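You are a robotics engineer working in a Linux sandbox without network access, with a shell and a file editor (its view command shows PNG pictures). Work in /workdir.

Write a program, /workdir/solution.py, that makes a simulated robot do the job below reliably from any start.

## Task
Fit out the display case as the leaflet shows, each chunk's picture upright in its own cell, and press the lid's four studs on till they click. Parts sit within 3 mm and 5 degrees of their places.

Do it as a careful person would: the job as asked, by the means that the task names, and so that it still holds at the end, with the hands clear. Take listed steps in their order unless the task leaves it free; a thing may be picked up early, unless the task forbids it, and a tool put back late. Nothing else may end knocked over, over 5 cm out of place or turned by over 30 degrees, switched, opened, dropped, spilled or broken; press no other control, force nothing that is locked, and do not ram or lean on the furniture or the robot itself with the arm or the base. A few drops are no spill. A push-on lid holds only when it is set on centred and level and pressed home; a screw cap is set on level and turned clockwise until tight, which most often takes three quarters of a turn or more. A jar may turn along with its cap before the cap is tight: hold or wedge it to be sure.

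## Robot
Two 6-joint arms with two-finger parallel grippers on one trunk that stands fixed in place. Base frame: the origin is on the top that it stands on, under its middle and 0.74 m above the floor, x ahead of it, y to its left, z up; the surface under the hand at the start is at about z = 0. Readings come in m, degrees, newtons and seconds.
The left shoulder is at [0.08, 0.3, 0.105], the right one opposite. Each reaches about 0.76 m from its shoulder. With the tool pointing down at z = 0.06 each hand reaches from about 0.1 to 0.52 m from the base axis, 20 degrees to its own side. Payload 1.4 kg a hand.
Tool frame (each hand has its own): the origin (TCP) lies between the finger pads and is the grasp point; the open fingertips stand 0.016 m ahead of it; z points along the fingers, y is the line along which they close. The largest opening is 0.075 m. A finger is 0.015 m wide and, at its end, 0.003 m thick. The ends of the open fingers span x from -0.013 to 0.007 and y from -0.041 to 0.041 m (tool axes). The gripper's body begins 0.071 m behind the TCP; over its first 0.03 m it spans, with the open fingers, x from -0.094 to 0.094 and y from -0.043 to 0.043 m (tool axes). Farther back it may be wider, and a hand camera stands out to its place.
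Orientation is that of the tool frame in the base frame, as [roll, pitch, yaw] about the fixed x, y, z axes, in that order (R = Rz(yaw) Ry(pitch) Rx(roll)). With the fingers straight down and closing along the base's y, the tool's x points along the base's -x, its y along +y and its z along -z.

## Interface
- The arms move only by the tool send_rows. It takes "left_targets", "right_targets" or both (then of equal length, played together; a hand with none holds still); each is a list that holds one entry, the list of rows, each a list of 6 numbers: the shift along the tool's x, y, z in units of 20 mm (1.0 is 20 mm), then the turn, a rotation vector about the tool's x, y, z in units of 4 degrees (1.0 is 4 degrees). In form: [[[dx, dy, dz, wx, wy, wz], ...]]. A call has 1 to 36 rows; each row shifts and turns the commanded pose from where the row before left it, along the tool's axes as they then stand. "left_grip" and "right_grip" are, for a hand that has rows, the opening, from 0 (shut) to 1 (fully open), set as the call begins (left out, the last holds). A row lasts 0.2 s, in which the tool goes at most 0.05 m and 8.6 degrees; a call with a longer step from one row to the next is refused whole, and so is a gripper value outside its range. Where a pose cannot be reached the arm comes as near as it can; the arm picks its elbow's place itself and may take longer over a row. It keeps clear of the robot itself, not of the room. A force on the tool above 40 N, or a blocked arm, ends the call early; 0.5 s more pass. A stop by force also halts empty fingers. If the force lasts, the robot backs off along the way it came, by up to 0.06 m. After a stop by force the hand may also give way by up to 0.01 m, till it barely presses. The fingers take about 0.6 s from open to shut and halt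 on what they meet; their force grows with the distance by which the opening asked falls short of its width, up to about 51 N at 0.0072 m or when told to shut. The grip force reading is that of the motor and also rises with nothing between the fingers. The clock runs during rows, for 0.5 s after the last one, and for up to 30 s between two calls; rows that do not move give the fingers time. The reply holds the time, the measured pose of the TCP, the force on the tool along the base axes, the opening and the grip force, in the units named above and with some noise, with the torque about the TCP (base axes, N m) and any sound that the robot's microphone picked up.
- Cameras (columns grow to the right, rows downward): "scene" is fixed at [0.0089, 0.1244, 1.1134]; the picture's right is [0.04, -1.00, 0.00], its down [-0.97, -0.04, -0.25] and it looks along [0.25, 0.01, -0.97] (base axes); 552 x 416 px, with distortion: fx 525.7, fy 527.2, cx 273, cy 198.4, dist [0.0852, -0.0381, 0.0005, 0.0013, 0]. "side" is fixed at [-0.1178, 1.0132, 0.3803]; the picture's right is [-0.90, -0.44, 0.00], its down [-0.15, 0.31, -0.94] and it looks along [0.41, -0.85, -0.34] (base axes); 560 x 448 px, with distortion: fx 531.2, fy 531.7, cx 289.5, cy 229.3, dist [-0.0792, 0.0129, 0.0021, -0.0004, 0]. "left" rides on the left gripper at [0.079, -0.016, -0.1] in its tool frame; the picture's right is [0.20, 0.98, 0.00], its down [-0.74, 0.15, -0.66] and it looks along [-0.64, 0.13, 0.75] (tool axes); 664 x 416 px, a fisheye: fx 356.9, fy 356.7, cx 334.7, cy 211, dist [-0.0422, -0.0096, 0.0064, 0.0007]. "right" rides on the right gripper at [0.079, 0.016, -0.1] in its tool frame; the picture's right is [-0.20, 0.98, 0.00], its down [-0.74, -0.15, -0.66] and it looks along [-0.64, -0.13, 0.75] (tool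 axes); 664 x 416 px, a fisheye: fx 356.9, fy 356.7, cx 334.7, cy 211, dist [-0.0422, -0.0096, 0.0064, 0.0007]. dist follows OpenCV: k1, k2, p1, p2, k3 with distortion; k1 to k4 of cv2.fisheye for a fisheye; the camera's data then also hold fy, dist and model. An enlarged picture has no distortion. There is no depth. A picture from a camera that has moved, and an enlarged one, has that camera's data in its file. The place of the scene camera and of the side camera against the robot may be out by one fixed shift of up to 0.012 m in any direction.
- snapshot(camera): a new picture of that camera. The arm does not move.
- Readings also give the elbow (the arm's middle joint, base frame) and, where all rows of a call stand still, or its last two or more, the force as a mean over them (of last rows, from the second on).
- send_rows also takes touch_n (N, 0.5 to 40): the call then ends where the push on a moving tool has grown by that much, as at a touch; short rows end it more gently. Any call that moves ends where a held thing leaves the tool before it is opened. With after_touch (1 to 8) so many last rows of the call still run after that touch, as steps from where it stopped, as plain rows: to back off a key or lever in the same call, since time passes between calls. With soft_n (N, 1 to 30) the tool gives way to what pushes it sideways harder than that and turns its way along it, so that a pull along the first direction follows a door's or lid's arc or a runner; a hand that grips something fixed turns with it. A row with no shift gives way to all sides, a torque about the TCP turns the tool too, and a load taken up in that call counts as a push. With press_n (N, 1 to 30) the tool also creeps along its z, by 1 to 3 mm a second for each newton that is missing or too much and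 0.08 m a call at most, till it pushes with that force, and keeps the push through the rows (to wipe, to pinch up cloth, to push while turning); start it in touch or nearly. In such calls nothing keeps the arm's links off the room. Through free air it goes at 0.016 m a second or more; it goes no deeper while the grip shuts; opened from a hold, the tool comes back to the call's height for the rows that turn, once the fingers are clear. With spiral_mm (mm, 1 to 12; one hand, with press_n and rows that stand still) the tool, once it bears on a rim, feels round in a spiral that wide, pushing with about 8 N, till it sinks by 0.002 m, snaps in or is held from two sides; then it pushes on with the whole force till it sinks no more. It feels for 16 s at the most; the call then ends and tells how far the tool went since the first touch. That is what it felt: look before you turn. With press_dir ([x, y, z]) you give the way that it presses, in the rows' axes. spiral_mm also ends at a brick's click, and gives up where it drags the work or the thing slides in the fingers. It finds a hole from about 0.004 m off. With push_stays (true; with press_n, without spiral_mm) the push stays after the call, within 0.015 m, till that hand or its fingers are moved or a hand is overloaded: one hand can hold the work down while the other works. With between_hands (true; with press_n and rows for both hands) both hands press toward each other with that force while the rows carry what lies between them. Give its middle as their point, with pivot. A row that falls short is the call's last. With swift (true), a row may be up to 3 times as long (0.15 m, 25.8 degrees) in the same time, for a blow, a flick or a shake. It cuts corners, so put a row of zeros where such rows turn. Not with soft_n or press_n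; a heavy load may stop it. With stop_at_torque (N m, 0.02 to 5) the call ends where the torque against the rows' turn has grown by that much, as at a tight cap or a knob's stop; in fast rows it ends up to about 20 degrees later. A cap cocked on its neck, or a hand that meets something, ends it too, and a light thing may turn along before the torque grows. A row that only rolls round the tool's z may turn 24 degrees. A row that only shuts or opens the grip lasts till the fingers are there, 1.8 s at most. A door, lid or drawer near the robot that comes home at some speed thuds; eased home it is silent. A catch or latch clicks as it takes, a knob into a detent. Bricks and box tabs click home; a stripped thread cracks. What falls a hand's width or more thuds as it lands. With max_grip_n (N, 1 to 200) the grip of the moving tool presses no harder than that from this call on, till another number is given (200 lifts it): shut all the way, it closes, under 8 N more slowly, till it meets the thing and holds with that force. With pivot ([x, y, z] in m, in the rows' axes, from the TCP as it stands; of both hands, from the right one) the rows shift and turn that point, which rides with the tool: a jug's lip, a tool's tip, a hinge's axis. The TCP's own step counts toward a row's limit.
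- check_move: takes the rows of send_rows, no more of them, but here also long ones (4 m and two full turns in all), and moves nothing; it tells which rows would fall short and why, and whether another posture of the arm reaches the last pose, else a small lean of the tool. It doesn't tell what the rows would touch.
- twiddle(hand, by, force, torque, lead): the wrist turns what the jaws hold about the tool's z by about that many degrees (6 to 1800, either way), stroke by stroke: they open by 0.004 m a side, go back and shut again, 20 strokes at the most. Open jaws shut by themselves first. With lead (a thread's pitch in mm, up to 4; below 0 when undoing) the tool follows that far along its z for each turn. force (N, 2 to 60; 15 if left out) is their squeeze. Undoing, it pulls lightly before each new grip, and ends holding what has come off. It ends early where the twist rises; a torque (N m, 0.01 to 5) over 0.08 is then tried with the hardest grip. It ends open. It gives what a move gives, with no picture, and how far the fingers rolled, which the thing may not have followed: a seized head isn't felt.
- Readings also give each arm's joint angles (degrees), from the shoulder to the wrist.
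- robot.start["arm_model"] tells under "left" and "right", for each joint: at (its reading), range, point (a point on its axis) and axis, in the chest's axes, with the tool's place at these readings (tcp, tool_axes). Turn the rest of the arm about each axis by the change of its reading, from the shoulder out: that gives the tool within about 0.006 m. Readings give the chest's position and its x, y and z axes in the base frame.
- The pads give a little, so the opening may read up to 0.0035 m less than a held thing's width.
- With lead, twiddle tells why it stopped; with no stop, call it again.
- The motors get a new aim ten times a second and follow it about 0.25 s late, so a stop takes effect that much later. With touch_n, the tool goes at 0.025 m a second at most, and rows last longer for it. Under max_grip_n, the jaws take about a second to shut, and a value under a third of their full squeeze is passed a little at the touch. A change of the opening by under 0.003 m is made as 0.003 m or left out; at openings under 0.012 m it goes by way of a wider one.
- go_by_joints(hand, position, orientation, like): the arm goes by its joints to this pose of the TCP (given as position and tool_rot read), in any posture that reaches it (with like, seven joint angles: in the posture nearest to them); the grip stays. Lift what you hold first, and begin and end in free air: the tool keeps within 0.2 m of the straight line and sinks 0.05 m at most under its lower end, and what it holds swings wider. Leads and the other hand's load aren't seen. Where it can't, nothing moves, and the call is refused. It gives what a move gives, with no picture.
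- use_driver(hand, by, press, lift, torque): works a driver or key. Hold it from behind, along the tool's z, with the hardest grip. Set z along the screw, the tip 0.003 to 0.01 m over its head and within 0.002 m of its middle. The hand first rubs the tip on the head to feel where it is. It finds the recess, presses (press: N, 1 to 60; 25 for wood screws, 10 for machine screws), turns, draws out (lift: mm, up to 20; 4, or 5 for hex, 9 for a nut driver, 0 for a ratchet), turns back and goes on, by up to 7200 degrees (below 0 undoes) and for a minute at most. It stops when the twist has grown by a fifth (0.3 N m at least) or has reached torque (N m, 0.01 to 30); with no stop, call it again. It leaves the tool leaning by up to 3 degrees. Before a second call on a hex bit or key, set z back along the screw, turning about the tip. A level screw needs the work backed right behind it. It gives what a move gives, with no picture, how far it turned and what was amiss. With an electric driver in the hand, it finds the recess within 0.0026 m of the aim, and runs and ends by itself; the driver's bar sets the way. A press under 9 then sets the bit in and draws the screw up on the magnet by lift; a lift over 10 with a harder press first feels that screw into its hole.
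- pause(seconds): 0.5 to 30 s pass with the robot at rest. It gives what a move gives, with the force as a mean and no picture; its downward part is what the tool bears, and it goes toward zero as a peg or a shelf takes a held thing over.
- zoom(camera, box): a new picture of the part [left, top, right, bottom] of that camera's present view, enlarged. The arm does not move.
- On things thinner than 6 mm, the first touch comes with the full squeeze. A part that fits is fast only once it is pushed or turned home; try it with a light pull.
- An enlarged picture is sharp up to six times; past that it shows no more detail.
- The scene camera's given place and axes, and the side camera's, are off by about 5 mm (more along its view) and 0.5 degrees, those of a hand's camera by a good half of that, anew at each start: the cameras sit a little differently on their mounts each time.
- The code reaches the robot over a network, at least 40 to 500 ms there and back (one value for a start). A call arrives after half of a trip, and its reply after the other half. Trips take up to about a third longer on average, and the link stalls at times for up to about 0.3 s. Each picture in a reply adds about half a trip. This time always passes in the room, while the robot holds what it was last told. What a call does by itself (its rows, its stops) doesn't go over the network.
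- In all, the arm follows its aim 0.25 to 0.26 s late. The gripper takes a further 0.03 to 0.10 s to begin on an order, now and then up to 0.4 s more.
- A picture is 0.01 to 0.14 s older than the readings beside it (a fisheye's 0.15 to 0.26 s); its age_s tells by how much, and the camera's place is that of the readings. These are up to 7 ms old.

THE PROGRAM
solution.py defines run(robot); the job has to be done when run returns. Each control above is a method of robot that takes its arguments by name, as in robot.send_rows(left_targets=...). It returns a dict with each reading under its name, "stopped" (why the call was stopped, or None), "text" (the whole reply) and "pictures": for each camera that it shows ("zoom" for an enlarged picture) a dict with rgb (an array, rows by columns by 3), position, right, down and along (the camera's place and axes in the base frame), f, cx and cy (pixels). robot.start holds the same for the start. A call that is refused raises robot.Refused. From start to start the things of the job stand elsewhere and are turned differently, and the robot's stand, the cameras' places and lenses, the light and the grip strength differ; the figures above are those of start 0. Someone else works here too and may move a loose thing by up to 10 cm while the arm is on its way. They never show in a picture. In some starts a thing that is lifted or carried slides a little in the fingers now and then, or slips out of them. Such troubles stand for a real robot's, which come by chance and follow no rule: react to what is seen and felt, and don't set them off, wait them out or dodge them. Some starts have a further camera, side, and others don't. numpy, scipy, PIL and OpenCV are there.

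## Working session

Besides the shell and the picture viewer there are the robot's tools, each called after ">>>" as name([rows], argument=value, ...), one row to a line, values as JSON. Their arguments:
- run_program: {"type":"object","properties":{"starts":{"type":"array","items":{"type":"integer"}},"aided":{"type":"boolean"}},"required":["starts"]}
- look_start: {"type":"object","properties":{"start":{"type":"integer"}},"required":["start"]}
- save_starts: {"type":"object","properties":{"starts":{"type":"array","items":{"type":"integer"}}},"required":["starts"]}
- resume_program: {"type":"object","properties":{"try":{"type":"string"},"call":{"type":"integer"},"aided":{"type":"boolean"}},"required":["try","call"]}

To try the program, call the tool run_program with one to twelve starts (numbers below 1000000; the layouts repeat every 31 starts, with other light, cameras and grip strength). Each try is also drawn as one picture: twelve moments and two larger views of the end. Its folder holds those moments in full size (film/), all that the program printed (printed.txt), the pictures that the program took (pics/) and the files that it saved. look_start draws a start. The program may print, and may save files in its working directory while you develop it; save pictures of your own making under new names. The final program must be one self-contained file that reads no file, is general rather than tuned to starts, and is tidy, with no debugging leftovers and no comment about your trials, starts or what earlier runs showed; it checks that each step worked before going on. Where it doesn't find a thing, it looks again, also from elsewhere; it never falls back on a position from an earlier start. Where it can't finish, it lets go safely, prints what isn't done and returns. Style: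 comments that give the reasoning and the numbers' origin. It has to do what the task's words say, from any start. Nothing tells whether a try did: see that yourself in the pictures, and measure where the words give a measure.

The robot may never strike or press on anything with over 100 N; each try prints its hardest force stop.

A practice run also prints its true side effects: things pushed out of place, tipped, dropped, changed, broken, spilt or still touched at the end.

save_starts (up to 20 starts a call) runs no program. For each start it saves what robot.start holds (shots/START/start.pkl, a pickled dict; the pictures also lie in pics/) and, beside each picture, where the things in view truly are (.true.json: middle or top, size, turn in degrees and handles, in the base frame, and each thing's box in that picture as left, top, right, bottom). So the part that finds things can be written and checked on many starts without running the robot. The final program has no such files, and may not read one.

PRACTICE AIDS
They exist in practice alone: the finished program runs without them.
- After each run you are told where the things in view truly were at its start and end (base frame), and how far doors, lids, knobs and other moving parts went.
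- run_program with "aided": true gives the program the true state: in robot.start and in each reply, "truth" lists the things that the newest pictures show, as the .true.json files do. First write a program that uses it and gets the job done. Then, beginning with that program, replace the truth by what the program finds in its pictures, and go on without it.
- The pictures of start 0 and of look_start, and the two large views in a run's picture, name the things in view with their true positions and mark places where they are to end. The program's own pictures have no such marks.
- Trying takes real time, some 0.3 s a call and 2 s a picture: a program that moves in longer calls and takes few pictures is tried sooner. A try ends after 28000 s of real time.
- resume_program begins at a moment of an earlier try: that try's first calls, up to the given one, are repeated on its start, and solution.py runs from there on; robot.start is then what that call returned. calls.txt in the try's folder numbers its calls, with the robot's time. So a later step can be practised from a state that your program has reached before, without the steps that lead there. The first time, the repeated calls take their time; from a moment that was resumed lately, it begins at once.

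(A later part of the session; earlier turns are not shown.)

```bash
cd /workdir && cat src/80_parts* && cat pa.py && cat build.sh
```

```text
# ---------------------------------------------------------------- the parts and the ways to hold them

HALF_TURN = standing(0, 0, np.pi)
BOTH_WAYS = [(0, 0), (180, 0)]


def grip_set(yaws, tilts, tip_height, contact=(-0.5, 10.5), offsets=(0,)):
    """Tool poses over the spot where a part lies, and a cost for each; yaws are (degrees, cost) pairs. The hand only ever
    tilts about the line along which it closes, so the pads stay upright. The pads' point contact (x, z in mm) lies over
    the part's middle, or by an offset nearer the camera; the fingers' lowest corner is at tip_height."""
    grips, costs = [], []
    for (yaw, cost), tilt, offset in itertools.product(yaws, tilts, offsets):
        R = about(1, np.pi - tilt * DEG)
        lowest = min((R @ [x, 0, 15.5])[2] for x in (FINGER_EDGE, -5.5))
        place = np.array([-offset - (R @ [contact[0], 0, contact[1]])[0], 0, tip_height - lowest]) * MM
        grips.append(standing(0, 0, yaw * DEG) @ pose(place, R))
        costs.append(cost + (tilt / 22) ** 2 + abs(abs(offset) - abs(offsets[0])) / 50)
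    return np.array(grips), np.array(costs)


def taking_over(held, grips):
    """The cost of each of these grips, on a part that the other hand holds with the grip held, for being near that hand."""
    balls = hand_balls("left", 0.03)
    points = balls[:, :3] @ grips[:, :3, :3].transpose(0, 2, 1) + grips[:, None, :3, 3]
    room = (hand_shape(0.044).clearance(held, points) - balls[:, 3]).min(1)
    return np.where(room > 8 * MM, 2 * np.maximum(1 - room / 0.03, 0), np.inf)


class Lie:
    """A way in which a part may lie: turned by R and showing this shape. grips are tool poses in the part's frame,
    width is the range of what the fingers then close on, and opening what they come with."""

    def __init__(self, shape, width, opening, grips, costs, R=np.eye(3)):
        self.shape, self.width, self.opening, self.costs, self.T = shape, width, opening, costs, shape.resting(R)
        self.grips = inverse(self.T) @ grips


class Tipped(Lie):
    """A round part on its side (90 degrees), on its bevel (135) or on its head (180)."""

    def __init__(self, shape, angle, width, opening):
        R, yaws = about(1, angle * DEG), [(yaw, 0) for yaw in range(0, 360, 30 if angle == 180 else 180)]
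        tip_height = carry(shape.resting(R), shape.middle)[2] / MM - 6.2
        super().__init__(shape, width, opening, *grip_set(yaws, range(-35, 56, 5), tip_height, (1, 12.5)), R)

    def every_way(self, spot):
        return [(spot @ standing(0, 0, yaw * DEG) @ self.T, self, 15 * DEG) for yaw in range(0, 360, 45)]

    def rolled(self, grip):
        """The hand can tilt over by 75 degrees without meeting the table; let go so, the part topples on to its next face."""
        ways = [self.shape.resting(self.T[:3, :3] @ turn(angle * DEG * grip[:3, 1])) for angle in (-75, 75)]
        return min(ways, key=lambda T: 2 * lean_of(T) - lean_of(T @ grip))

    def can_roll(self, grip):
        T = self.rolled(grip) @ grip
        return -36 < np.arctan2(-T[2, 0], -T[2, 2]) / DEG < 51


class Cornered(Lie):
    """A round part in a tight or far spot, from which a hand that may come from any side, and also lean sideways,
    can lift it into the open."""

    def __init__(self, usual, width, opening):
        plain, costs = grip_set([(yaw, 0) for yaw in range(0, 360, 15)], range(-35, 56, 5), 1.5, (-1, 11))
        leans = np.array([0, -10, 10, -18, 18, -25, 25]) * DEG      # any more, and the upper finger misses a stud
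        grips = [pose((opening / 2 + 3 * MM) * abs(np.sin(lean)) * UP, turn(np.cross(grip[:3, 1], UP) * lean)) @ grip
                 for lean in leans for grip in plain]
        costs = np.add.outer((leans / (15 * DEG)) ** 2, costs / 2).ravel()
        super().__init__(usual.shape, width, opening, np.array(grips), costs, usual.T[:3, :3])
        self.usual = usual


class Part(Thing):
    """A thing to be fitted. seats are its allowed poses on its site, the case or a pin; depth is how far it goes straight
    down into them. gives tells how far closing fingers may shift it (mm) and turn it about each axis (degrees)."""

    symmetric, gives, tolerance = True, (1.0, 0.7, 0.7, 1.0), np.array([6, 6, 9]) * MM

    def __init__(self, name, site, seat):
        super().__init__(site.belief, name, self.upright.shape)
        self.site, self.seat, self.lie, self.fitted = site, seat, self.upright, False

    @property
    def seats(self):
        return [self.seat, self.seat @ HALF_TURN][:1 + self.symmetric]

    @property
    def fitting_costs(self):
        """The cost of fitting it with each of its grips."""
        return self.upright.costs / 2

    def homes(self):
        return [self.site.T @ self.seat] * self.handled

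    def ways_to_take(self):
        """Each time a lie, an opening and a cost. Where there is little room, the fingers may come barely open."""
        return [(self.lie, self.lie.opening, 0), (self.lie, self.lie.width[1] + MM, 3)]

    def settle_in(self, planned):
        """Closing fingers draw a part to their middle and may turn it a little."""
        self.local = shifted(self.local, [0, -carry(self.local, self.shape.middle)[1], 0])
        self.loosen(self.gives[0] * MM, np.array(self.gives[1:]) * DEG)

    def correct(self, change):
        turns = not isinstance(self.shape, Turned)      # a round part's turn is mine to choose
        super().correct(change * [1, 1, 1, 1, 1, turns])


def divider_lies(shape, tip_height, offset, flat_shape, flat_offsets):
    """A divider is held by its faces. When it lies flat it can only be taken by its edges, beside its notches."""
    by_faces = grip_set(BOTH_WAYS, range(-30, 36, 5), tip_height, offsets=[offset])
    by_edges = grip_set(BOTH_WAYS, range(-20, 21, 10), 0.6, (0.7, 13), np.outer(flat_offsets, [1, -1]).ravel())
    return Lie(shape, (3 * MM, 8 * MM), 0.02, *by_faces), Lie(flat_shape, (0.025, 0.031), 0.044, *by_edges, about(0, np.pi / 2))


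class Divider(Part):
    depth, enough, pitch, vague, yaws = 0.036, 0.45, 3 * MM, 2, np.arange(0, 180, 3) * DEG

    def __init__(self, name, case, seat, rack, groove):
        super().__init__(name, case, seat)
        self.rack, self.groove, self.reach = rack, groove, self.shape.high[0] + 0.015
        self.reset(rack, groove, spread([1.0 * MM, 0.3 * MM, 0.3 * MM], [1.0 * DEG, 0.1 * DEG, 0.2 * DEG]))

    def homes(self):
        return super().homes() + [self.rack.T @ self.groove]

    def slats(self, picture, area, half_width, level):
        stencil = functools.partial(slat_stencil, self.shape.high[0] / MM, half_width)
        return sweep(picture, stencil, level, self.reach, self.pitch, self.yaws, area)

    def guesses(self, picture, area):
        return self.slats(picture, area, 4, DIVIDER_HEIGHT)

    def fallen_spots(self, picture, area):
        return self.slats(picture, area, 13, 6 * MM)

    def lies_at(self, spot):
        return [(spot @ way @ self.flat.T, self.flat, 2 * DEG) for way in (np.eye(4), HALF_TURN)]

    def settle_in(self, planned):
        super().settle_in(planned)
        if self.lie is self.upright:        # its faces lie on the pads
            self.assume(self.parent, planned, [0.1, 0.3 * MM, 0.1], [0.5 * DEG, 1.0, 0.3 * DEG])
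        else:
            self.loosen(0, [4 * DEG, DEG, DEG])


class LongDivider(Divider):
    # Held between the middle notch and the next.
    upright, flat = divider_lies(LONG_DIVIDER, 12, -18, LONG_FLAT, (22, 48, 92, 120))


class ShortDivider(Divider):
    # Held off its middle, so that the fingers end up beside the long divider.
    upright, flat = divider_lies(SHORT_DIVIDER, 14, 27, SHORT_FLAT, (30, 15, 52))


class RoundPart(Part):
    def ways_to_take(self):
        if isinstance(self.lie, Cornered):
            self.lie = self.lie.usual
        opening = self.any_width[1] + 3.5 * MM if self.lie is self.upright else self.lie.opening
        return super().ways_to_take() + [(Cornered(self.lie, self.any_width, opening), opening, 3.5)]

    def fallen_spots(self, picture, area):
        return Thing.guesses(self, picture, area)

    def lies_at(self, spot):
        return [(spot, self.upright, 1.0), (spot @ self.on_head.T, self.on_head, 1.0), *self.on_side.every_way(spot)]


class ChunkPart(RoundPart):
    stencil, level, reach, pitch, enough, symmetric = staticmethod(chunk_stencil), 0.01, 0.027, 3 * MM, 0.45, False
    depth, gives, tolerance = 0.036, (1.5, 1.5, 1.5, 7.0), np.array([1.9, 1.9, 5]) * MM
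    on_side, on_head = (Tipped(LUMP, angle, (0.025, 0.039), 0.054) for angle in (90, 180))
    any_width = 0.018, 0.042
    favour = 1.0        # if its picture shows, that settles it

    def __init__(self, colour, case, seat):
        # Its flattest sides are those above and below the picture.
        grips = grip_set(BOTH_WAYS + [(90, 0.5), (270, 0.5)], range(-30, 51, 5), 4, (-2.5, 8))
        self.upright = Lie(Chunk(colour), (0.025, 0.039), 0.052, *grips)
        super().__init__(f"{colour} chunk", case, seat)

    def guesses(self, picture, area):
        return [standing(*picture.on_level(uv, CHUNK_HEIGHT)[:2], yaw)
                for _, colour, uv, yaw in chunks_in(picture, *area.ravel()) if colour == self.upright.shape.colour]

    def fallen_spots(self, picture, area):
        """Among other things it is no lump on the mat, but its picture may show."""
        near = inverse(picture.T) @ standing(*self.T[:2, 3])
        T, _ = self.upright.shape.search(picture, near, 0.13, np.arange(0, 360, 12) * DEG)
        return [picture.T @ T] + super().fallen_spots(picture, area)

    def confirm(self, picture):
        """On its side, its outline is the same either way round; the end that faces the camera is painted or not."""
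        if self.lie is self.on_side:
            near_end = CHUNK_HEIGHT * ((inverse(self.T) @ picture.T)[2, 3] > CHUNK_HEIGHT / 2)
            tints = tint(picture.sample(picture.pixel(carry(self.T, level_grid(8, MM, near_end)))))
            if (length(tints.std((0, 1))) > 0.18) != (near_end > 0):
                self.rest_at(self.T @ pose(CHUNK_HEIGHT * UP, about(0, np.pi)), 3 * MM, 5 * DEG)


def shows_brass(picture, T, shape):
    tints = tint(picture.sample(picture.pixel(carry(T, shape.spread_points(0.6, 4 * MM)))))
    return brass_like(tints, reddest=0.65).mean() > 0.2         # from close by, its shaded side looks redder


class LidPart(Part):
    stencil, level, reach, pitch, enough, depth = staticmethod(brass_stencil), 0.0135, 0.024, 2 * MM, 0.4, 0.03
    least = 60
    upright = Lie(LID, (0.017, 0.024), 0.04, *grip_set([(yaw, 0) for yaw in range(0, 360, 30)], range(-10, 41, 5), 7))
    fitting_costs = 2 * upright.costs       # seen from a hand that tilts much, it mirrors the room and hides the case

    def guesses(self, picture, area):
        for knob in super().guesses(picture, area):
            yaw, haze = lid_yaw(picture, knob[:3, 3])
            if haze > 0.2:
                yield knob @ standing(0, 0, yaw)

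    fallen_spots = guesses

    def lies_at(self, spot):
        return [(spot, self.upright, 3 * DEG)]

    def shows_colour(self, picture, T):
        """Much of its outline also fits the bare case, or the lid itself shifted along a side; the knob does not."""
        return shows_brass(picture, T, LID.knob)


class Stud(RoundPart):
    stencil, level, reach, pitch, enough, depth = staticmethod(brass_stencil), 0.008, 0.024, 2 * MM, 0.45, 0.02
    upright = Lie(STUD, (0.012, 0.018), 0.032, *grip_set([(yaw, 0) for yaw in range(0, 360, 15)], range(-30, 56, 5), 4))
    on_side, on_bevel, on_head = (Tipped(STUD, angle, (0.012, 0.018), 0.032) for angle in (90, 135, 180))
    any_width = 0.012, 0.022
    # Unless the wrist is right over the stud, a push winds up its soft joints, and at the click they kick the case.
    fitting_costs = upright.costs / 2 + (((upright.grips @ [-0.0445, 0, -0.2, 1])[:, :2] / 0.04) ** 2).sum(1)

    @property
    def seats(self):
        return [self.seat @ standing(0, 0, yaw * DEG) for yaw in range(0, 360, 15)]

    def lies_at(self, spot):
        return super().lies_at(spot) + self.on_bevel.every_way(spot)

    def shows_colour(self, picture, T):
        return shows_brass(picture, T, STUD)

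    def could_be(self, picture, T, share, others):
        """So small an outline also fits many a corner of other things, but a stud stands by itself."""
        alone = all(shape.clearance(place, carry(T, STUD.middle[None]))[0] > 0.012 for shape, place in others)
        return self.handled or (alone and (picture.camera == "scene" or share > 0.75))


import glob,re,sys,numpy as np
np.set_printoptions(precision=2,suppress=True,linewidth=170)
vec=lambda s:np.array(s.split(),float)
R=[]
for pre in sys.argv[1:]:
  for f in sorted(glob.glob(f'runs/{pre}_*/log.txt')):
    D={};lu=dn=None;n=0;jump=None;prev=None
    for l in open(f):
        if ' plan ' in l: n=0; m=re.search(r'tilt (\S+)',l); tilt=float(m.group(1))
        m=re.search(r'send . \d+ (\{.*\}) \[([^\]]*)\] F \[([^\]]*)\]',l)
        if m:
            p=vec(m.group(2))
            if 'grip' in m.group(1) and ' 5 {' in l: jump=p-prev; Fb=F
            prev=p; F=vec(m.group(3).replace(',',' '))
        m=re.search(r' line up \[(.*?)\]',l)
        if m: lu=vec(m.group(1))
        m=re.search(r' down \[(.*?)\]',l)
        if m: dn=vec(m.group(1)); n+=1
        m=re.search(r'LEFT (\w+) chunk \[(.*?)\].*TRUE \[(.*?)\]',l)
        if m: D[m.group(1)]=d=dict(run=f[5:-8],c=m.group(1),lu=lu,dn=dn,n=n,left=vec(m.group(2)),true=vec(m.group(3)),ins=[],jump=jump,F=Fb,tilt=tilt); R.append(d)
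        m=re.search(r'inspected (\w+) chunk \[(.*)\]',l)
        if m and m.group(1) in D: D[m.group(1)]['ins'].append(vec(m.group(2)))
def show(name,V):
    V=np.array(V)[:,:2]; print(name.ljust(14),len(V),'mean',V.mean(0),'r pct 50/75/90/97/100',np.percentile(np.hypot(*V.T),[50,75,90,97,100]))
show('lineup',[r['lu'] for r in R]); show('down',[r['dn'] for r in R]); show('down-lu',[r['dn']-r['lu'] for r in R]); show('left',[r['left'] for r in R]); show('left-down',[r['left']-r['dn'] for r in R])
show('true',[r['true'] for r in R]); show('true-left',[r['true'][:2]-r['left'][:2] for r in R]); show('true-down',[r['true'][:2]-r['dn'][:2] for r in R]); show('jump',[r['jump'] for r in R])
S=[r for r in R if len(r['ins'])>=3]
show('ins0',[r['ins'][0] for r in S]);show('ins0-left',[r['ins'][0]-r['left'] for r in S]);show('ins1-ins0',[r['ins'][1]-r['ins'][0] for r in S]);show('ins2-ins1',[r['ins'][-1]-r['ins'][-2] for r in S]);show('ins2',[r['ins'][-1] for r in S])
print('downs',np.bincount([r['n'] for r in R]))
for c in sorted({r['c'] for r in R}): print(c,'true-left',np.mean([r['true'][:2]-r['left'][:2] for r in R if r['c']==c],0),'ins0-left',np.mean([(r['ins'][0]-r['left'])[:2] for r in S if r['c']==c],0),'true',np.mean([r['true'][:2] for r in R if r['c']==c],0))
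import pickle; pickle.dump(R,open('pa.pkl','wb'))
#!/bin/bash
# build.sh final | exp-name
cd /workdir
if [ "$1" = final ]; then cat src/*.py | grep -v '^ *trace(' > ${2:-solution.py}; python -m py_compile ${2:-solution.py}
else cat src/*.py exp/trace.py exp/$1.py > solution.py; python -m py_compile solution.py; fi
```

```bash
cd /workdir && sed -n 263,552p src/90_job.py
```

```text
            self.belief.loosen(part, in_own_axes(part.T, spread([5 * MM, 5 * MM, 0], [0, 0, 0.1])))
            return False
        part.ride_on(arm)
        arm.load, part.lie, part.shape, part.fitted = part, lie, lie.shape, False
        part.settle_in(inverse(grip))
        return True

    def sight_part(self, arm, part):
        picture = self.picture(arm.side)
        if part.parent is not self.belief:
            self.sight(self.rack if part.parent is self.rack else self.case, picture)
        self.sight(part, picture)
        if part.in_doubt:       # from afar, the ways in which a part may lie look much alike
            T = part.T
            if part in self.studs:
                picture = self.close_up(arm.side, carry(T, STUD.spread_points(1.8)))
            self.choose(part, [(picture, *guess) for guess in [(T, part.lie, DEG), *part.lies_at(T @ inverse(part.lie.T))]])
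            part.in_doubt = False
            self.expect(part, T)

    def see_load(self, arm, picture):
        """Measure how the part lies in the hand, where it may have slid. Where the fingers hide it, their gap must do."""
        part = arm.load
        if arm.has_lost_load():
            raise Setback(f"the {part.name} has slipped from the hand")
        own = adjoint(inverse(part.local))
        self.measure(part, picture, *(own @ spread(np.array([size, 0.1, size]) * MM, np.array([0.1, 1.2 * size, 0.1]) * DEG) @ own.T
                                      for size in (0.5, 4)))
        trace("in hand", part.name, as_six(part.local) / U_)

    def put_down(self, arm, rest):
        part = arm.load
        self.travel(arm, joints_for(arm.side, over(rest @ inverse(part.local), 0.02)))
        self.see_load(arm, self.picture(arm.side))
        T = rest @ inverse(part.local)
        arm.move(shifted(T, 0.02 * UP), shifted(T, 3 * MM * UP), step=0.008, free=False)
        self.press(arm, 2)
        arm.grip(part.lie.opening)
        arm.load, off = None, apart(rest, part.T) * [1, 1, 0, 0, 0, 1]
        part.rest_at(advanced(rest, off), 2 * MM, 2 * MM / part.shape.radius)
        part.known = part.lie is part.upright
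        arm.withdraw(0.02)

    def set_aside(self, arm):
        """Put down what a hand holds where it can best go on to its seat; a tipped part is rolled over, if it can be."""
        part, grip = arm.load, inverse(arm.load.local)
        only_this = np.array([[0 if one is arm else np.inf] for one in self.arms])
        retaking = part.upright.grips, np.minimum(self.seat_costs(part), 50) + part.upright.costs
        rests = [part.lie.rolled(grip)] * 3 if isinstance(part.lie, Tipped) else []
        for rest in rests + [part.lie.T] * 3:
            jutting = max(MM - carry(rest @ grip, finger_corners(part.lie.opening, 1)[0])[:, 2].min(), 0)
            relay = self.relay(part, (shifted(rest @ grip, (jutting + MM) * UP)[None], only_this), retaking)
            if relay and self.may_go(arm, relay[2] @ rest @ grip):
                return self.put_down(arm, relay[2] @ rest)
        raise Setback(f"there is no spot to put the {part.name} on")

    def drag_clear(self, part):
        """Draw a part that lies too close to something for any grip into the open, under the shut fingertips."""
        lie, height = part.lie, carry(part.lie.T, part.shape.corners)[:, 2].max() * UP
        costs = np.array([self.rate(part, arm, shifted(part.T, height) @ lie.grips, 0.03, 0) + 3 * lie.costs for arm in self.arms])
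        k, g = np.unravel_index(costs.argmin(), costs.shape)
        if np.isinf(costs[k, g]):       # half hidden and from afar, it may have seemed to lie where it does not
            picture, _ = self.look_from_elsewhere(carry(part.T, part.shape.corners))
            part.known = picture is not None and self.find(part, picture, part.surroundings())
            raise Setback(f"no hand can reach the {part.name}")
        arm, in_doubt = self.arms[k], part.in_doubt
        self.travel(arm, joints_for(arm.side, over(shifted(part.T, height) @ lie.grips[g], 0.03)), lie.opening)
        self.sight_part(arm, part)
        if in_doubt:            # seen from close by, it may turn out to have room after all
            return
        ways = np.vstack([circle(far * MM, 0, 16) for far in (5, 10, 15, 22, 30)])
        points = carry(part.T, part.shape.spread_points(1)) + ways[:, None] + 0.014 * UP
        room = np.min([np.minimum(shape.clearance(T, points), 0.02) for shape, T in self.solids([part])], 0)
        way = ways[np.argmin(((0.02 - room) ** 2).mean(1))]
        T = shifted(part.T, height) @ lie.grips[g]
        arm.move(shifted(T, 0.03 * UP), shifted(T, 4 * MM * UP), step=0.008, gap=0)
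        self.press(arm, 2)
        self.press(arm, 2, arm.commands_near([shifted(arm.T, share * way) for share in np.linspace(0.1, 1.1, 12)]))
        trace("dragged", way / MM, apart(T, arm.T) / U_)
        part.rest_at(shifted(part.T, way), 0.01, 0.2)
        part.known = False
        arm.withdraw(0.03)

    def meeting(self, giver):
        """A pose in the air to hold a part out in, and the grip with which the other hand is to take it there."""
        part, taker, back = giver.load, self.other(giver), pose(-0.08 * UP)
        draws = np.random.default_rng(0).uniform([0.18, -0.15, 0.13, -np.pi, -0.9, -1.5], [0.48, 0.15, 0.3, np.pi, 0.9, 1.5], (20000, 6))
        poses = np.tile(np.eye(4), (len(draws), 1, 1))
        poses[:, :3, 3], poses[:, :3, :3] = draws[:, :3], about(2, draws[:, 3]) @ about(1, draws[:, 4]) @ about(0, draws[:, 5])

        def cost(arm, T):       # a camera that looks down sees the part against the mat
            return arm.strain(T) + arm.strain(T @ back) + 2 * (T @ arm.camera.local)[..., 2, 2]

        giving = cost(giver, poses @ inverse(part.local)) + 3 * draws[:, 2]
        poses, giving, grips = poses[np.argsort(giving)[:2000]], np.sort(giving)[:2000], part.upright.grips
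        seating = np.minimum(self.seat_costs(part)[self.arms.index(taker)], 2 * DETOUR) + part.upright.costs
        costs = giving[:, None] + cost(taker, poses[:, None] @ grips) + seating + taking_over(inverse(part.local), grips)
        for index in np.argsort(costs, None)[:min(600, np.isfinite(costs).sum())]:
            T, grip = poses[index // len(grips)], grips[index % len(grips)]
            gives, takes = joints_for(giver.side, T @ inverse(part.local)), joints_for(taker.side, T @ grip @ [np.eye(4), back])
            if (self.clearance(taker, takes, part.upright.opening, without=[part], beside=giver.solids(gives)) > [0.007, 0.02]).all():
                if self.clearance(giver, gives[None], giver.gap, (part, part.local), beside=[])[0] > 0.025:
                    trace("meeting", costs.ravel()[index], as_six(T) / U_, gives / DEG, takes[0] / DEG)
                    return gives, takes[1], grip
        raise Setback(f"the hands cannot meet to pass the {part.name}")

    def hand_over(self, giver):
        """Pass a divider that is held by its edges to the other hand, which takes it by its faces."""
        part, taker = giver.load, self.other(giver)
        gives, waits, grip = self.meeting(giver)
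        self.travel(giver, gives)
        self.see_load(giver, self.picture(giver.side))
        self.travel(taker, waits, 0.03)
        try:
            for back in 0.06, 0.035, 0:
                if not self.measure(part, self.picture(taker.side), spread(0.5 * MM, 0.5 * DEG), spread(3 * MM, 3 * DEG)):
                    giver.shunned.append(gives)
                    raise Setback(f"the {taker.side} hand did not see the {part.name}")
                taker.move(part.T @ grip @ pose(-max(back, 0.03) * UP), part.T @ grip @ pose(-back * UP), step=0.008)
            if not self.close_on(taker, part, part.upright, grip):
                raise Setback(f"the fingers missed the {part.name}")
            giver.load = None
            giver.grip(part.flat.opening)
        finally:
            free = taker if giver.load else giver
            free.move(free.T @ pose(-0.07 * UP))
        return taker

    def take_up(self, part, aside=False):
        """Take a part or, if the plan says so, bring it to a better spot."""
        plan = self.plan(part, aside)
        if not plan:
            return self.drag_clear(part)
        arm, grip, opening, rest = plan
        T = np.array([at @ grip for at in (part.T, rest) if at is not None])
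        if self.may_go(arm, *T, *over(T, self.rise_of(part))):
            self.take(arm, part, grip, opening)
            if rest is not None:
                self.put_down(arm, rest)

    def fetch(self, part):
        """Get a part into a hand that can bring it to its seat."""
        for _ in range(24):
            arm = self.hand_of(part)
            if arm in self.arms and part.lie is part.upright:
                return arm
            if arm in self.arms and part in self.dividers:
                return self.hand_over(arm)
            if arm in self.arms:
                self.set_aside(arm)
            if not part.known:
                self.find_again(part)
            self.take_up(part)
        raise Setback(f"no grip on the {part.name} served")

    # ---- fitting

    def tool_at(self, part, seat, height=0.0):
        return part.site.T @ shifted(seat, height * UP) @ inverse(part.local)

    def off_seat(self, part, seat):
        """How far each corner of a part is from its place (n x 3, in the case's axes)."""
        return carry(inverse(part.site.T) @ part.T, part.shape.corners) - carry(seat, part.shape.corners)

    def see_both(self, arm):
        """Measure the case and the held part. A stud has but a millimetre to spare, so it and its pin are enlarged."""
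        part, picture = arm.load, self.picture(arm.side)
        self.sight(self.case, picture)
        if part in self.studs:
            picture = self.close_up(arm.side, np.vstack([carry(T, STUD.corners) for T in (part.T, part.site.T)]))
            if self.height_over(part, part.seat) > 0.02:        # any lower, the stud hides the pin's top
                part.site.forget()
                self.measure(part.site, picture, spread([MM, MM, 0], 0))
        self.see_load(arm, picture)

    def line_up(self, arm, seat, height, tolerance):
        """Hold the part that high over its seat, looking and correcting until it is within the tolerance."""
        part = arm.load
        for attempt in range(6):
            arm.settle(self.tool_at(part, seat, height))
            self.see_both(arm)
            off = self.off_seat(part, seat)
            trace("line up", as_six(inverse(seat) @ inverse(part.site.T) @ part.T) / U_, np.abs(off[:, :2]).max() / MM)
            if np.abs(off[:, :2]).max() < tolerance + attempt * 0.25 * MM:
                return
        raise Setback(f"the {part.name} could not be lined up")

    def bring(self, arm):
        """Carry the held part to over the handiest of its seats."""
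        part, costs = arm.load, []
        for seat in part.seats:
            T = np.array([self.tool_at(part, seat), over(self.tool_at(part, seat), part.depth)])
            costs.append(arm.strain(T).sum())
            if np.isfinite(costs[-1]):
                room = self.clearance(arm, joints_for(arm.side, T), arm.gap + 4 * MM, without=[part], beside=[])
                costs[-1] += 2 * (np.maximum(1 - room / [3 * MM, 0.02], 0) ** 2).sum()
        for k in np.argsort(costs):
            T = self.tool_at(part, part.seats[k])
            if costs[k] < 16 and self.may_go(arm, T, over(T, part.depth)):
                self.travel(arm, joints_for(arm.side, over(T, part.depth)))
                self.see_both(arm)
                return part.seats[k]
        raise Setback(f"the {part.name} cannot be fitted as it is held")

    def press(self, arm, force, commands=(), **options):
        """Have the robot feel its way straight down till it pushes with this force."""
        down = unit((inverse(arm.command) @ arm.commands_near([shifted(arm.T, -5 * MM * UP)])[0])[:3, 3])
        arm.send([*commands] + [arm.command] * (3 if commands else 7), press_n=force, press_dir=down.tolist(), **options)
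        if force > 4:
            arm.ease_off()

    def wiggle(self, arm, size, rows, sink=0.0):
        """Commands that rub the held part's ends to and fro, each at its own pace, so that each passes over
        its slot or pin. The joints' friction swallows up to 2 mm of each stroke."""
        part, poses = arm.load, []
        for k in range(1, rows + 1):
            one, other, lengthwise = size * min((k + 3) / 16, 1, (rows - k) / 4) * np.sin(np.array([1.57, 1.1, 0.45]) * k)
            change = standing(lengthwise, (one + other) / 2, (one - other) / (2 * part.shape.high[0]), -sink * (k / rows) ** 0.6)
            poses.append(part.T @ change @ inverse(part.local))
        self.case.loosen([MM, MM, 0], [0, 0, 0.3 * DEG])
        return arm.commands_near(poses)

    def threading(self, arm, seat, size):
        """Commands that lead a divider into its slots, the end nearer to the hand first."""
        part, poses = arm.load, []
        end, span = -np.sign(inverse(part.local)[0, 3]), 2 * part.shape.high[0]
        for k in range(1, int(THREADING[-1, 0]) + 1):
            along, *heights = (np.interp(k, THREADING[:, 0], keys) * MM for keys in THREADING.T[1:4])
            swings = [np.interp(k, THREADING[:, 0], keys) * size * np.sin(1.25 * k) for keys in THREADING.T[4:]]
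            T = standing(end * along, np.mean(swings), end * (swings[1] - swings[0]) / span, DIVIDER_HEIGHT + np.mean(heights))
            poses.append(self.tool_at(part, seat @ T @ pose(R=about(1, end * (heights[0] - heights[1]) / span))))
        self.case.loosen([MM, MM, 0], [0, 0, 0.3 * DEG])
        return arm.commands_near(poses)

    def let_go(self, arm):
        part = arm.load
        part.ride_on(part.site)         # before the hand comes free and springs aside
        arm.load = None
        arm.grip(arm.gap + 6 * MM if part in self.dividers + self.chunks else part.lie.opening)
        part.loosen(MM, MM / part.shape.radius)
        if part in self.chunks:
            part.assume(self.case, part.seat, [0.1, 0.1, 0.1 * MM], [0.1 * DEG, 0.1 * DEG, 1.0])
        arm.withdraw(part.depth)

    def height_over(self, part, seat):
        return self.off_seat(part, seat)[:, 2].mean()

    def slot_in(self, arm, seat):
        """A divider goes into its slots with half a millimetre to spare."""
        divider = arm.load
        for size in np.array([3, 3.5, 4, 5]) * MM:
            self.line_up(arm, seat, DIVIDER_HEIGHT + 6 * MM, 1.2 * MM)
            arm.send(self.threading(arm, seat, size))
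            trace("shallow", as_six(inverse(seat) @ inverse(self.case.T) @ divider.T) / U_)
            self.press(arm, 4, self.wiggle(arm, 1.5 * MM, 18))
            self.see_both(arm)
            trace("after wiggle", as_six(inverse(seat) @ inverse(self.case.T) @ divider.T) / U_)
            if self.height_over(divider, seat) < 8 * MM:        # with one end stuck on the rim, it would be 14 mm
                return self.press(arm, 12)
            self.level(arm, seat @ pose((0, 6 * MM, DIVIDER_HEIGHT)))
        raise Setback(f"the {divider.name} did not go down into its slots")

    def level(self, arm, rest):
        """Press a divider that may have tipped in the fingers down just beside its seat, where it comes to lie level."""
        part = arm.load
        sunk = max(-self.height_over(part, rest), 0) + 5 * MM
        arm.move(shifted(arm.T, 2 * sunk * UP), self.tool_at(part, rest, sunk), step=0.008)
        self.press(arm, 6, [arm.command] * 12)
        part.loosen([MM, 0, 2 * MM], [0, 6 * DEG, 0])
        trace("level", as_six(inverse(rest) @ inverse(self.case.T) @ part.T) / U_)
        part.assume(part.site, rest, [0.1, 0.1, 0.3 * MM], [1.0, 0.1 * DEG, 1.0])
        arm.move(shifted(arm.T, 6 * MM * UP))

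    def set_in(self, arm, seat):
        """Lower a chunk into its cell. If it drifts as it touches down, aim off by that and try again."""
        part, drift = arm.load, np.zeros(3)
        arm.move(self.tool_at(part, seat, part.depth))
        self.see_both(arm)
        arm.move(self.tool_at(part, seat, part.depth), self.tool_at(part, seat, 6 * MM))
        for _ in range(3):
            self.line_up(arm, shifted(seat, -drift), 2.5 * MM, 1 * MM)
            self.press(arm, 2)
            if abs(self.height_over(part, seat)) > 6 * MM:
                break
            part.loosen([0, 0, MM], 0)          # the floor tells its height better than the size of its picture does
            part.assume(self.case, seat, [0.1, 0.1, 0.2 * MM], 1.0)
            self.see_both(arm)
            off = self.off_seat(part, seat) * [1, 1, 0]
            trace("down", as_six(inverse(seat) @ inverse(part.site.T) @ part.T) / U_)
            if np.abs(off).max() < 1.3 * MM:
```

```bash
cd /workdir && cat src/65_arm.py; export OMP_NUM_THREADS=1 PYTHONPATH=.:$PYTHONPATH; python pa.py 064
```

```text
# ---------------------------------------------------------------- moving an arm

CARRY_HEIGHT = 0.105        # of the tool: a held part then passes 2 cm or more over the case and its lid


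class Setback(Exception):
    """A step did not go as planned."""


def over(T, rise):
    """Where the tool waits before it goes to T: straight up by rise, then back along its own axis."""
    back = np.maximum(CARRY_HEIGHT - T[..., 2, 3] - rise, 0.015)
    result = T.copy()
    result[..., :3, 3] += rise * UP - back[..., None] * T[..., :3, 2]
    return result


class Arm:
    """Takes true poses and sends the commands that lead there. The true joint angles are the read
    ones plus a fixed offset, a sag in step with the joint's load, and the gears' play."""

    OFFSET_SD = np.array([1.2, 1.2, 1.2, 1.5, 2.0, 2.0]) * DEG
    SAG, SAG_SD = np.array([0, 0.04, 0.3, 0.6, 0.5, 0]) * DEG, np.array([0, 0.08, 0.15, 0.3, 0.4, 0]) * DEG   # per N m
    PLAY_SD = np.array([0.12, 0.05, 0.06, 0.12, 0.16, 0.13]) * DEG
    STIFFNESS = np.repeat([330, 20], 3)         # N m per radian: how hard the drives pull toward their commands
    ROW = np.repeat([0.02, 4 * DEG], 3)         # the units of send_rows

    def __init__(self, robot, side, belief):
        self.robot, self.side, self.belief = robot, side, belief
        self.error = np.array([np.zeros(6), self.SAG, np.zeros(6)])
        belief.admit(self, np.diag(np.r_[self.OFFSET_SD, self.SAG_SD, self.PLAY_SD] ** 2))
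        self.camera = Frame(belief, self, MOUNTS[side], spread([1.5 * MM, 1.5 * MM, 4 * MM], 0.35 * DEG))
        self.q, self.load, self.clicks, self.shunned = None, None, 0, []
        self.take(robot.start)
        self.command = self.reading

    def take(self, reply):
        roll, pitch, yaw = np.array(reply[self.side + "_tool_rot"]) * DEG
        self.reading = pose(reply[self.side + "_position"], about(2, yaw) @ about(1, pitch) @ about(0, roll))
        self.felt = np.r_[reply[self.side + "_contact_force"], reply[self.side + "_ft_torque"]]
        self.gap, self.bearing = reply[self.side + "_finger_gap"], self.felt[2]
        trace("reply", self, reply)
        heard = str(reply.get("heard"))
        self.clicks += heard.count("snap") + heard.count("click") - heard.count("pop")      # a stud pops as it comes off
        q = joints_for(self.side, self.reading, beyond=1.0)
        if self.q is not None:      # a joint that moves by more than its play may come to rest anywhere in it
            moved = np.abs(q - self.q)
            keep = np.exp(-0.02 - moved / (0.5 * DEG))
            self.error[2] *= keep
            drift = (0.08 * DEG) ** 2 * moved
            self.belief.loosen(self, np.diag(np.r_[drift, np.zeros(6), (1 - keep ** 2) * self.PLAY_SD ** 2]),
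                               np.r_[np.ones(12), keep])
        self.q = q

    def has_lost_load(self):
        return self.load is not None and self.gap < self.load.lie.width[0] - 2 * MM

    def loosen(self, angle):
        self.belief.loosen(self, np.diag(np.r_[np.full(6, angle ** 2), np.zeros(12)]))

    def loads(self, q):
        """Gravity's torque on each joint, less that of a middling posture; the masses are rough guesses."""
        near = q + np.vstack([np.zeros(6), 1e-5 * np.eye(6)])
        height = skeleton(self.side, near)[..., 2] @ [0.65, 1.1, 0.9, 0.4]
        height += tool_pose(self.side, near)[:, 2] @ [-0.0445, 0, -0.09, 1]
        return 9.81 * (height[0] - height[1:]) / 1e-5 - [0, 7.4, 5.6, 0, 0, 0]

    def misreading(self, q):
        return self.error[0] + self.error[1] * self.loads(q) + self.error[2]

    @property
    def joints(self):
        return self.q + self.misreading(self.q)

    @property
    def T(self):
        return tool_pose(self.side, self.joints)

    def locate(self):
        q = self.joints
        T = tool_pose(self.side, q)
        each = (levers(self.side, q) @ adjoint(pose(R=T[:3, :3]))).T
        J = np.zeros((6, len(self.belief.cov)))
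        J[:, self.span] = np.c_[each, each * self.loads(self.q), each]
        return T, J

    def correct(self, change):
        self.error += change.reshape(3, 6)

    def strain(self, T):
        """How near to its limits the arm is at these poses; infinite where it cannot get there."""
        q = joints_for(self.side, T) - self.error[0]
        spare = np.minimum(q - LOWEST, HIGHEST - q).min(-1)
        slack = (UPPER_ARM + FOREARM) * (1 - np.cos((q[..., 2] - FOREARM_BEND) / 2))
        cost = (np.maximum([1.2 - spare / (9 * DEG), 3 - spare / DEG, 2 - slack / 0.016], 0) ** 2).sum(0)
        for posture in self.shunned:
            cost = cost + 6 * np.exp(-np.abs(q + self.error[0] - posture).max(-1) / (5 * DEG))
        return np.where((spare > 0) & (slack > 3 * MM), cost, np.inf)

    def allows(self, *poses):
        """Ask if the robot would go to those of these poses that lie near its own body, from which it keeps
        further than I do. Shun any that it would not."""
        for T in poses:
            if min(length(T[:2, 3] - place[:2]) for place in [*BASES.values(), 0 * UP]) > 0.19:
                continue
            q = joints_for(self.side, T)
            row = as_six(inverse(self.command) @ self.commands_for([q])[0]) / self.ROW
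            if "no clear posture" in self.robot.check_move(**{self.side + "_targets": [[row.tolist()]]})["text"]:
                trace("refused", self.side, q / DEG)
                self.shunned.append(q)
                return False
        return True

    def solids(self, q=None):
        """The arm as (shape, pose) pairs, to tell what it hides and what it stands in the way of."""
        q = self.joints if q is None else q
        cube = block((-1, 1), (-1, 1), (-1, 1)) @ about(2, -q[0])
        lumps = [centre + cube * radius for centre, radius in zip(*limb_balls(self.side, q))]
        limbs = [[BASES[self.side] + 0.04 * cube, lumps[3]], lumps[4:8], lumps[7:]]
        return [(Shape([(np.vstack(limb), HIDING) for limb in limbs]), np.eye(4)),
                (hand_shape(round(self.gap, 3)), tool_pose(self.side, q))]

    def send(self, commands, gap=None, **options):
        """Run through these commanded poses, one row each. Tells why the robot stopped early, if it did."""
        if gap is not None:
            options[self.side + "_grip"] = float(np.clip(gap / WIDEST, 0, 1))
        for first in range(0, len(commands), 36):
            poses = [self.command, *commands[first:first + 36]]
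            rows = [(as_six(inverse(A) @ B) / self.ROW).tolist() for A, B in zip(poses, poses[1:])]
            reply = self.robot.send_rows(**{self.side + "_targets": [rows]}, **options)
            self.take(reply)
            self.command = poses[-1]
            trace("send", self.side, len(rows), options, reply)
            if reply["stopped"] or "press_n" in options:
                self.command = self.reading
                return reply["stopped"]
        return None

    def commands_for(self, path):
        return tool_pose(self.side, np.array([q - self.misreading(q) for q in path]))

    def commands_near(self, poses):
        """Commands for true poses close by, which keep the strain that the joints are under now."""
        here, *commands = self.commands_for(joints_for(self.side, np.array([self.T, *poses]), beyond=1.0))
        return [advanced(T, apart(here, self.command)) for T in commands]

    def commands_along(self, path, step, rest=2):
        """Rows along a fine path of true joint angles, easing in and out, with some still rows at the end."""
        poses = self.commands_for(path)
        lag = apart(poses[0], self.command)
        changes = np.array([apart(A, B) for A, B in zip(poses, poses[1:])])
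        effort = np.maximum(np.linalg.norm(changes[:, :3], axis=1) / step, np.linalg.norm(changes[:, 3:], axis=1) / (7 * DEG))
        effort = np.r_[0, np.cumsum(effort + 1e-9)]
        count = int(effort[-1] + 2.0)
        pace = np.minimum(np.minimum(np.arange(count) + 1, count - np.arange(count)), 2.5)
        commands = []
        for done in np.cumsum(pace) / pace.sum():
            at = np.interp(done * effort[-1], effort, np.arange(len(poses)))
            k = min(int(at), len(changes) - 1)
            commands.append(advanced(poses[k], (at - k) * changes[k] + (1 - done) * lag))
        return commands + commands[-1:] * rest

    def straight(self, *goals):
        """Joint angles along straight lines of the tool through these poses."""
        corners = [self.T, *goals]
        poses = [advanced(A, share * apart(A, B)) for A, B in zip(corners, goals) for share in np.linspace(0, 1, 6)]
        if np.isnan(joints_for(self.side, goals[-1])).any():
            raise Setback("out of reach")
        return joints_for(self.side, np.array(poses), beyond=1.0)

    def follow(self, path, step=0.04, gap=None, free=True):
        """Go along a path that should meet nothing; free: it ends touching nothing, too."""
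        stopped = self.send(self.commands_along(path, step), gap)
        short = length(apart(self.reading, self.command)[:3])
        if free or short > 0.02:
            self.command = self.reading         # from here on, steps count from where the arm came to rest
        if stopped or short > 0.02:
            self.shunned.append(path[-1])
            raise Setback(f"the {self.side} arm was held up")

    def move(self, *goals, step=0.015, gap=None, free=True):
        self.follow(self.straight(*goals), step, gap, free)

    def withdraw(self, rise):
        """Go straight up and then back along the tool; near the arm's limits, a little inward or outward too."""
        inward = unit((BASES[self.side] - self.T[:3, 3]) * [1, 1, 0])
        aside = np.array([0, 0.015, -0.015, 0.03, -0.03, 0.05])
        goals = np.array([shifted(over(self.T, rise), far * inward) for far in aside])
        self.move(shifted(self.T, rise * UP), goals[np.argmin(self.strain(goals) + 300 * np.abs(aside))], step=0.012)

    def settle(self, goal, gap=None):
        """Go to a nearby pose exactly. Friction leaves a joint up to a third of a degree off its
        command; a shiver that dies away brings it to the middle of that band."""
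        commands = self.commands_along(self.straight(goal), 0.015, rest=0)
        q = joints_for(self.side, commands[-1])
        swing = np.linspace(0.6, 0.1, 10) * (-1) ** np.arange(10) * DEG
        shiver = tool_pose(self.side, q + np.outer(swing, [1, 0.7, -1, 1, 1, 1]))
        if self.send(commands + list(shiver) + commands[-1:] * 2, gap):
            raise Setback(f"the {self.side} arm was held up")
        self.command = self.reading

    def lean_on(self, point, force):
        """Make the push on this point that hard and straight down, by winding each joint up by just the torque it lacks.
        The joints differ so much in stiffness that a command straight down would also push sideways."""
        wanted = force * np.r_[UP, np.cross(point - self.T[:3, 3], UP)]
        lacking = levers(self.side, self.joints) @ wanted - levers(self.side, self.q) @ self.felt
        shares = [0.15, 0.4, 0.7, 0.9, 1, 1, 1]
        q = joints_for(self.side, self.command, beyond=1.0) - np.outer(shares, lacking / self.STIFFNESS)
        self.send(list(tool_pose(self.side, q)))

    def ease_off(self):
        """A firm push winds the soft joints up, so that the hand would spring aside as it lets go and jolt
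        the light case. At a stop by touch, the robot takes that strain off them."""
        self.send(self.commands_near([shifted(self.T, -k * MM * UP) for k in range(1, 13)]), touch_n=0.5)

    def grip(self, gap):
        for _ in range(3):      # a stop by force halts the fingers where they are, as if they held something
            if not self.send([self.command] * 5, gap):
                break


lineup         97 mean [-0.    0.04] r pct 50/75/90/97/100 [0.67 0.81 0.97 1.26 1.3 ]
down           97 mean [-0.02 -0.06] r pct 50/75/90/97/100 [0.76 1.04 1.26 1.46 1.63]
down-lu        97 mean [-0.02 -0.1 ] r pct 50/75/90/97/100 [0.62 0.87 1.1  1.45 1.63]
left           97 mean [-0.03 -0.12] r pct 50/75/90/97/100 [0.92 1.14 1.43 1.7  1.75]
left-down      97 mean [-0.02 -0.07] r pct 50/75/90/97/100 [0.27 0.47 0.76 1.07 1.22]
true           97 mean [0.05 0.31] r pct 50/75/90/97/100 [1.03 1.57 1.78 2.12 2.26]
true-left      97 mean [0.08 0.43] r pct 50/75/90/97/100 [0.67 1.   1.22 1.84 1.92]
true-down      97 mean [0.07 0.36] r pct 50/75/90/97/100 [0.83 1.12 1.35 1.86 2.6 ]
jump           97 mean [-0.07  0.02] r pct 50/75/90/97/100 [0.32 0.58 0.91 1.12 1.55]
ins0           95 mean [-0.08 -0.11] r pct 50/75/90/97/100 [0.93 1.24 1.54 1.91 2.23]
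ins0-left      95 mean [-0.04  0.04] r pct 50/75/90/97/100 [0.4  0.55 0.75 1.11 1.69]
ins1-ins0      95 mean [-0.02 -0.01] r pct 50/75/90/97/100 [0.3  0.42 0.6  0.8  1.21]
ins2-ins1      95 mean [ 0.02 -0.02] r pct 50/75/90/97/100 [0.33 0.56 0.89 1.09 1.56]
ins2           95 mean [-0.08 -0.14] r pct 50/75/90/97/100 [0.94 1.28 1.65 1.94 3.07]
downs [ 0 75 15  7]
black true-left [0.32 0.61] ins0-left [-0.05  0.2 ] true [0.3  0.57]
blue true-left [-0.06  0.23] ins0-left [-0.09 -0.08] true [0.03 0.17]
green true-left [0.26 0.38] ins0-left [0.03 0.15] true [ 0.14 -0.19]
orange true-left [0.07 0.44] ins0-left [-0.02  0.09] true [0.19 0.16]
pink true-left [-0.32  0.48] ins0-left [-0.03 -0.03] true [-0.33  0.57]
purple true-left [-0.06  0.57] ins0-left [-0.    0.03] true [-0.11  0.43]
red true-left [0.39 0.4 ] ins0-left [-0.02 -0.06] true [0.17 0.75]
yellow true-left [0.01 0.34] ins0-left [-0.16 -0.02] true [-0.01 -0.04]
```

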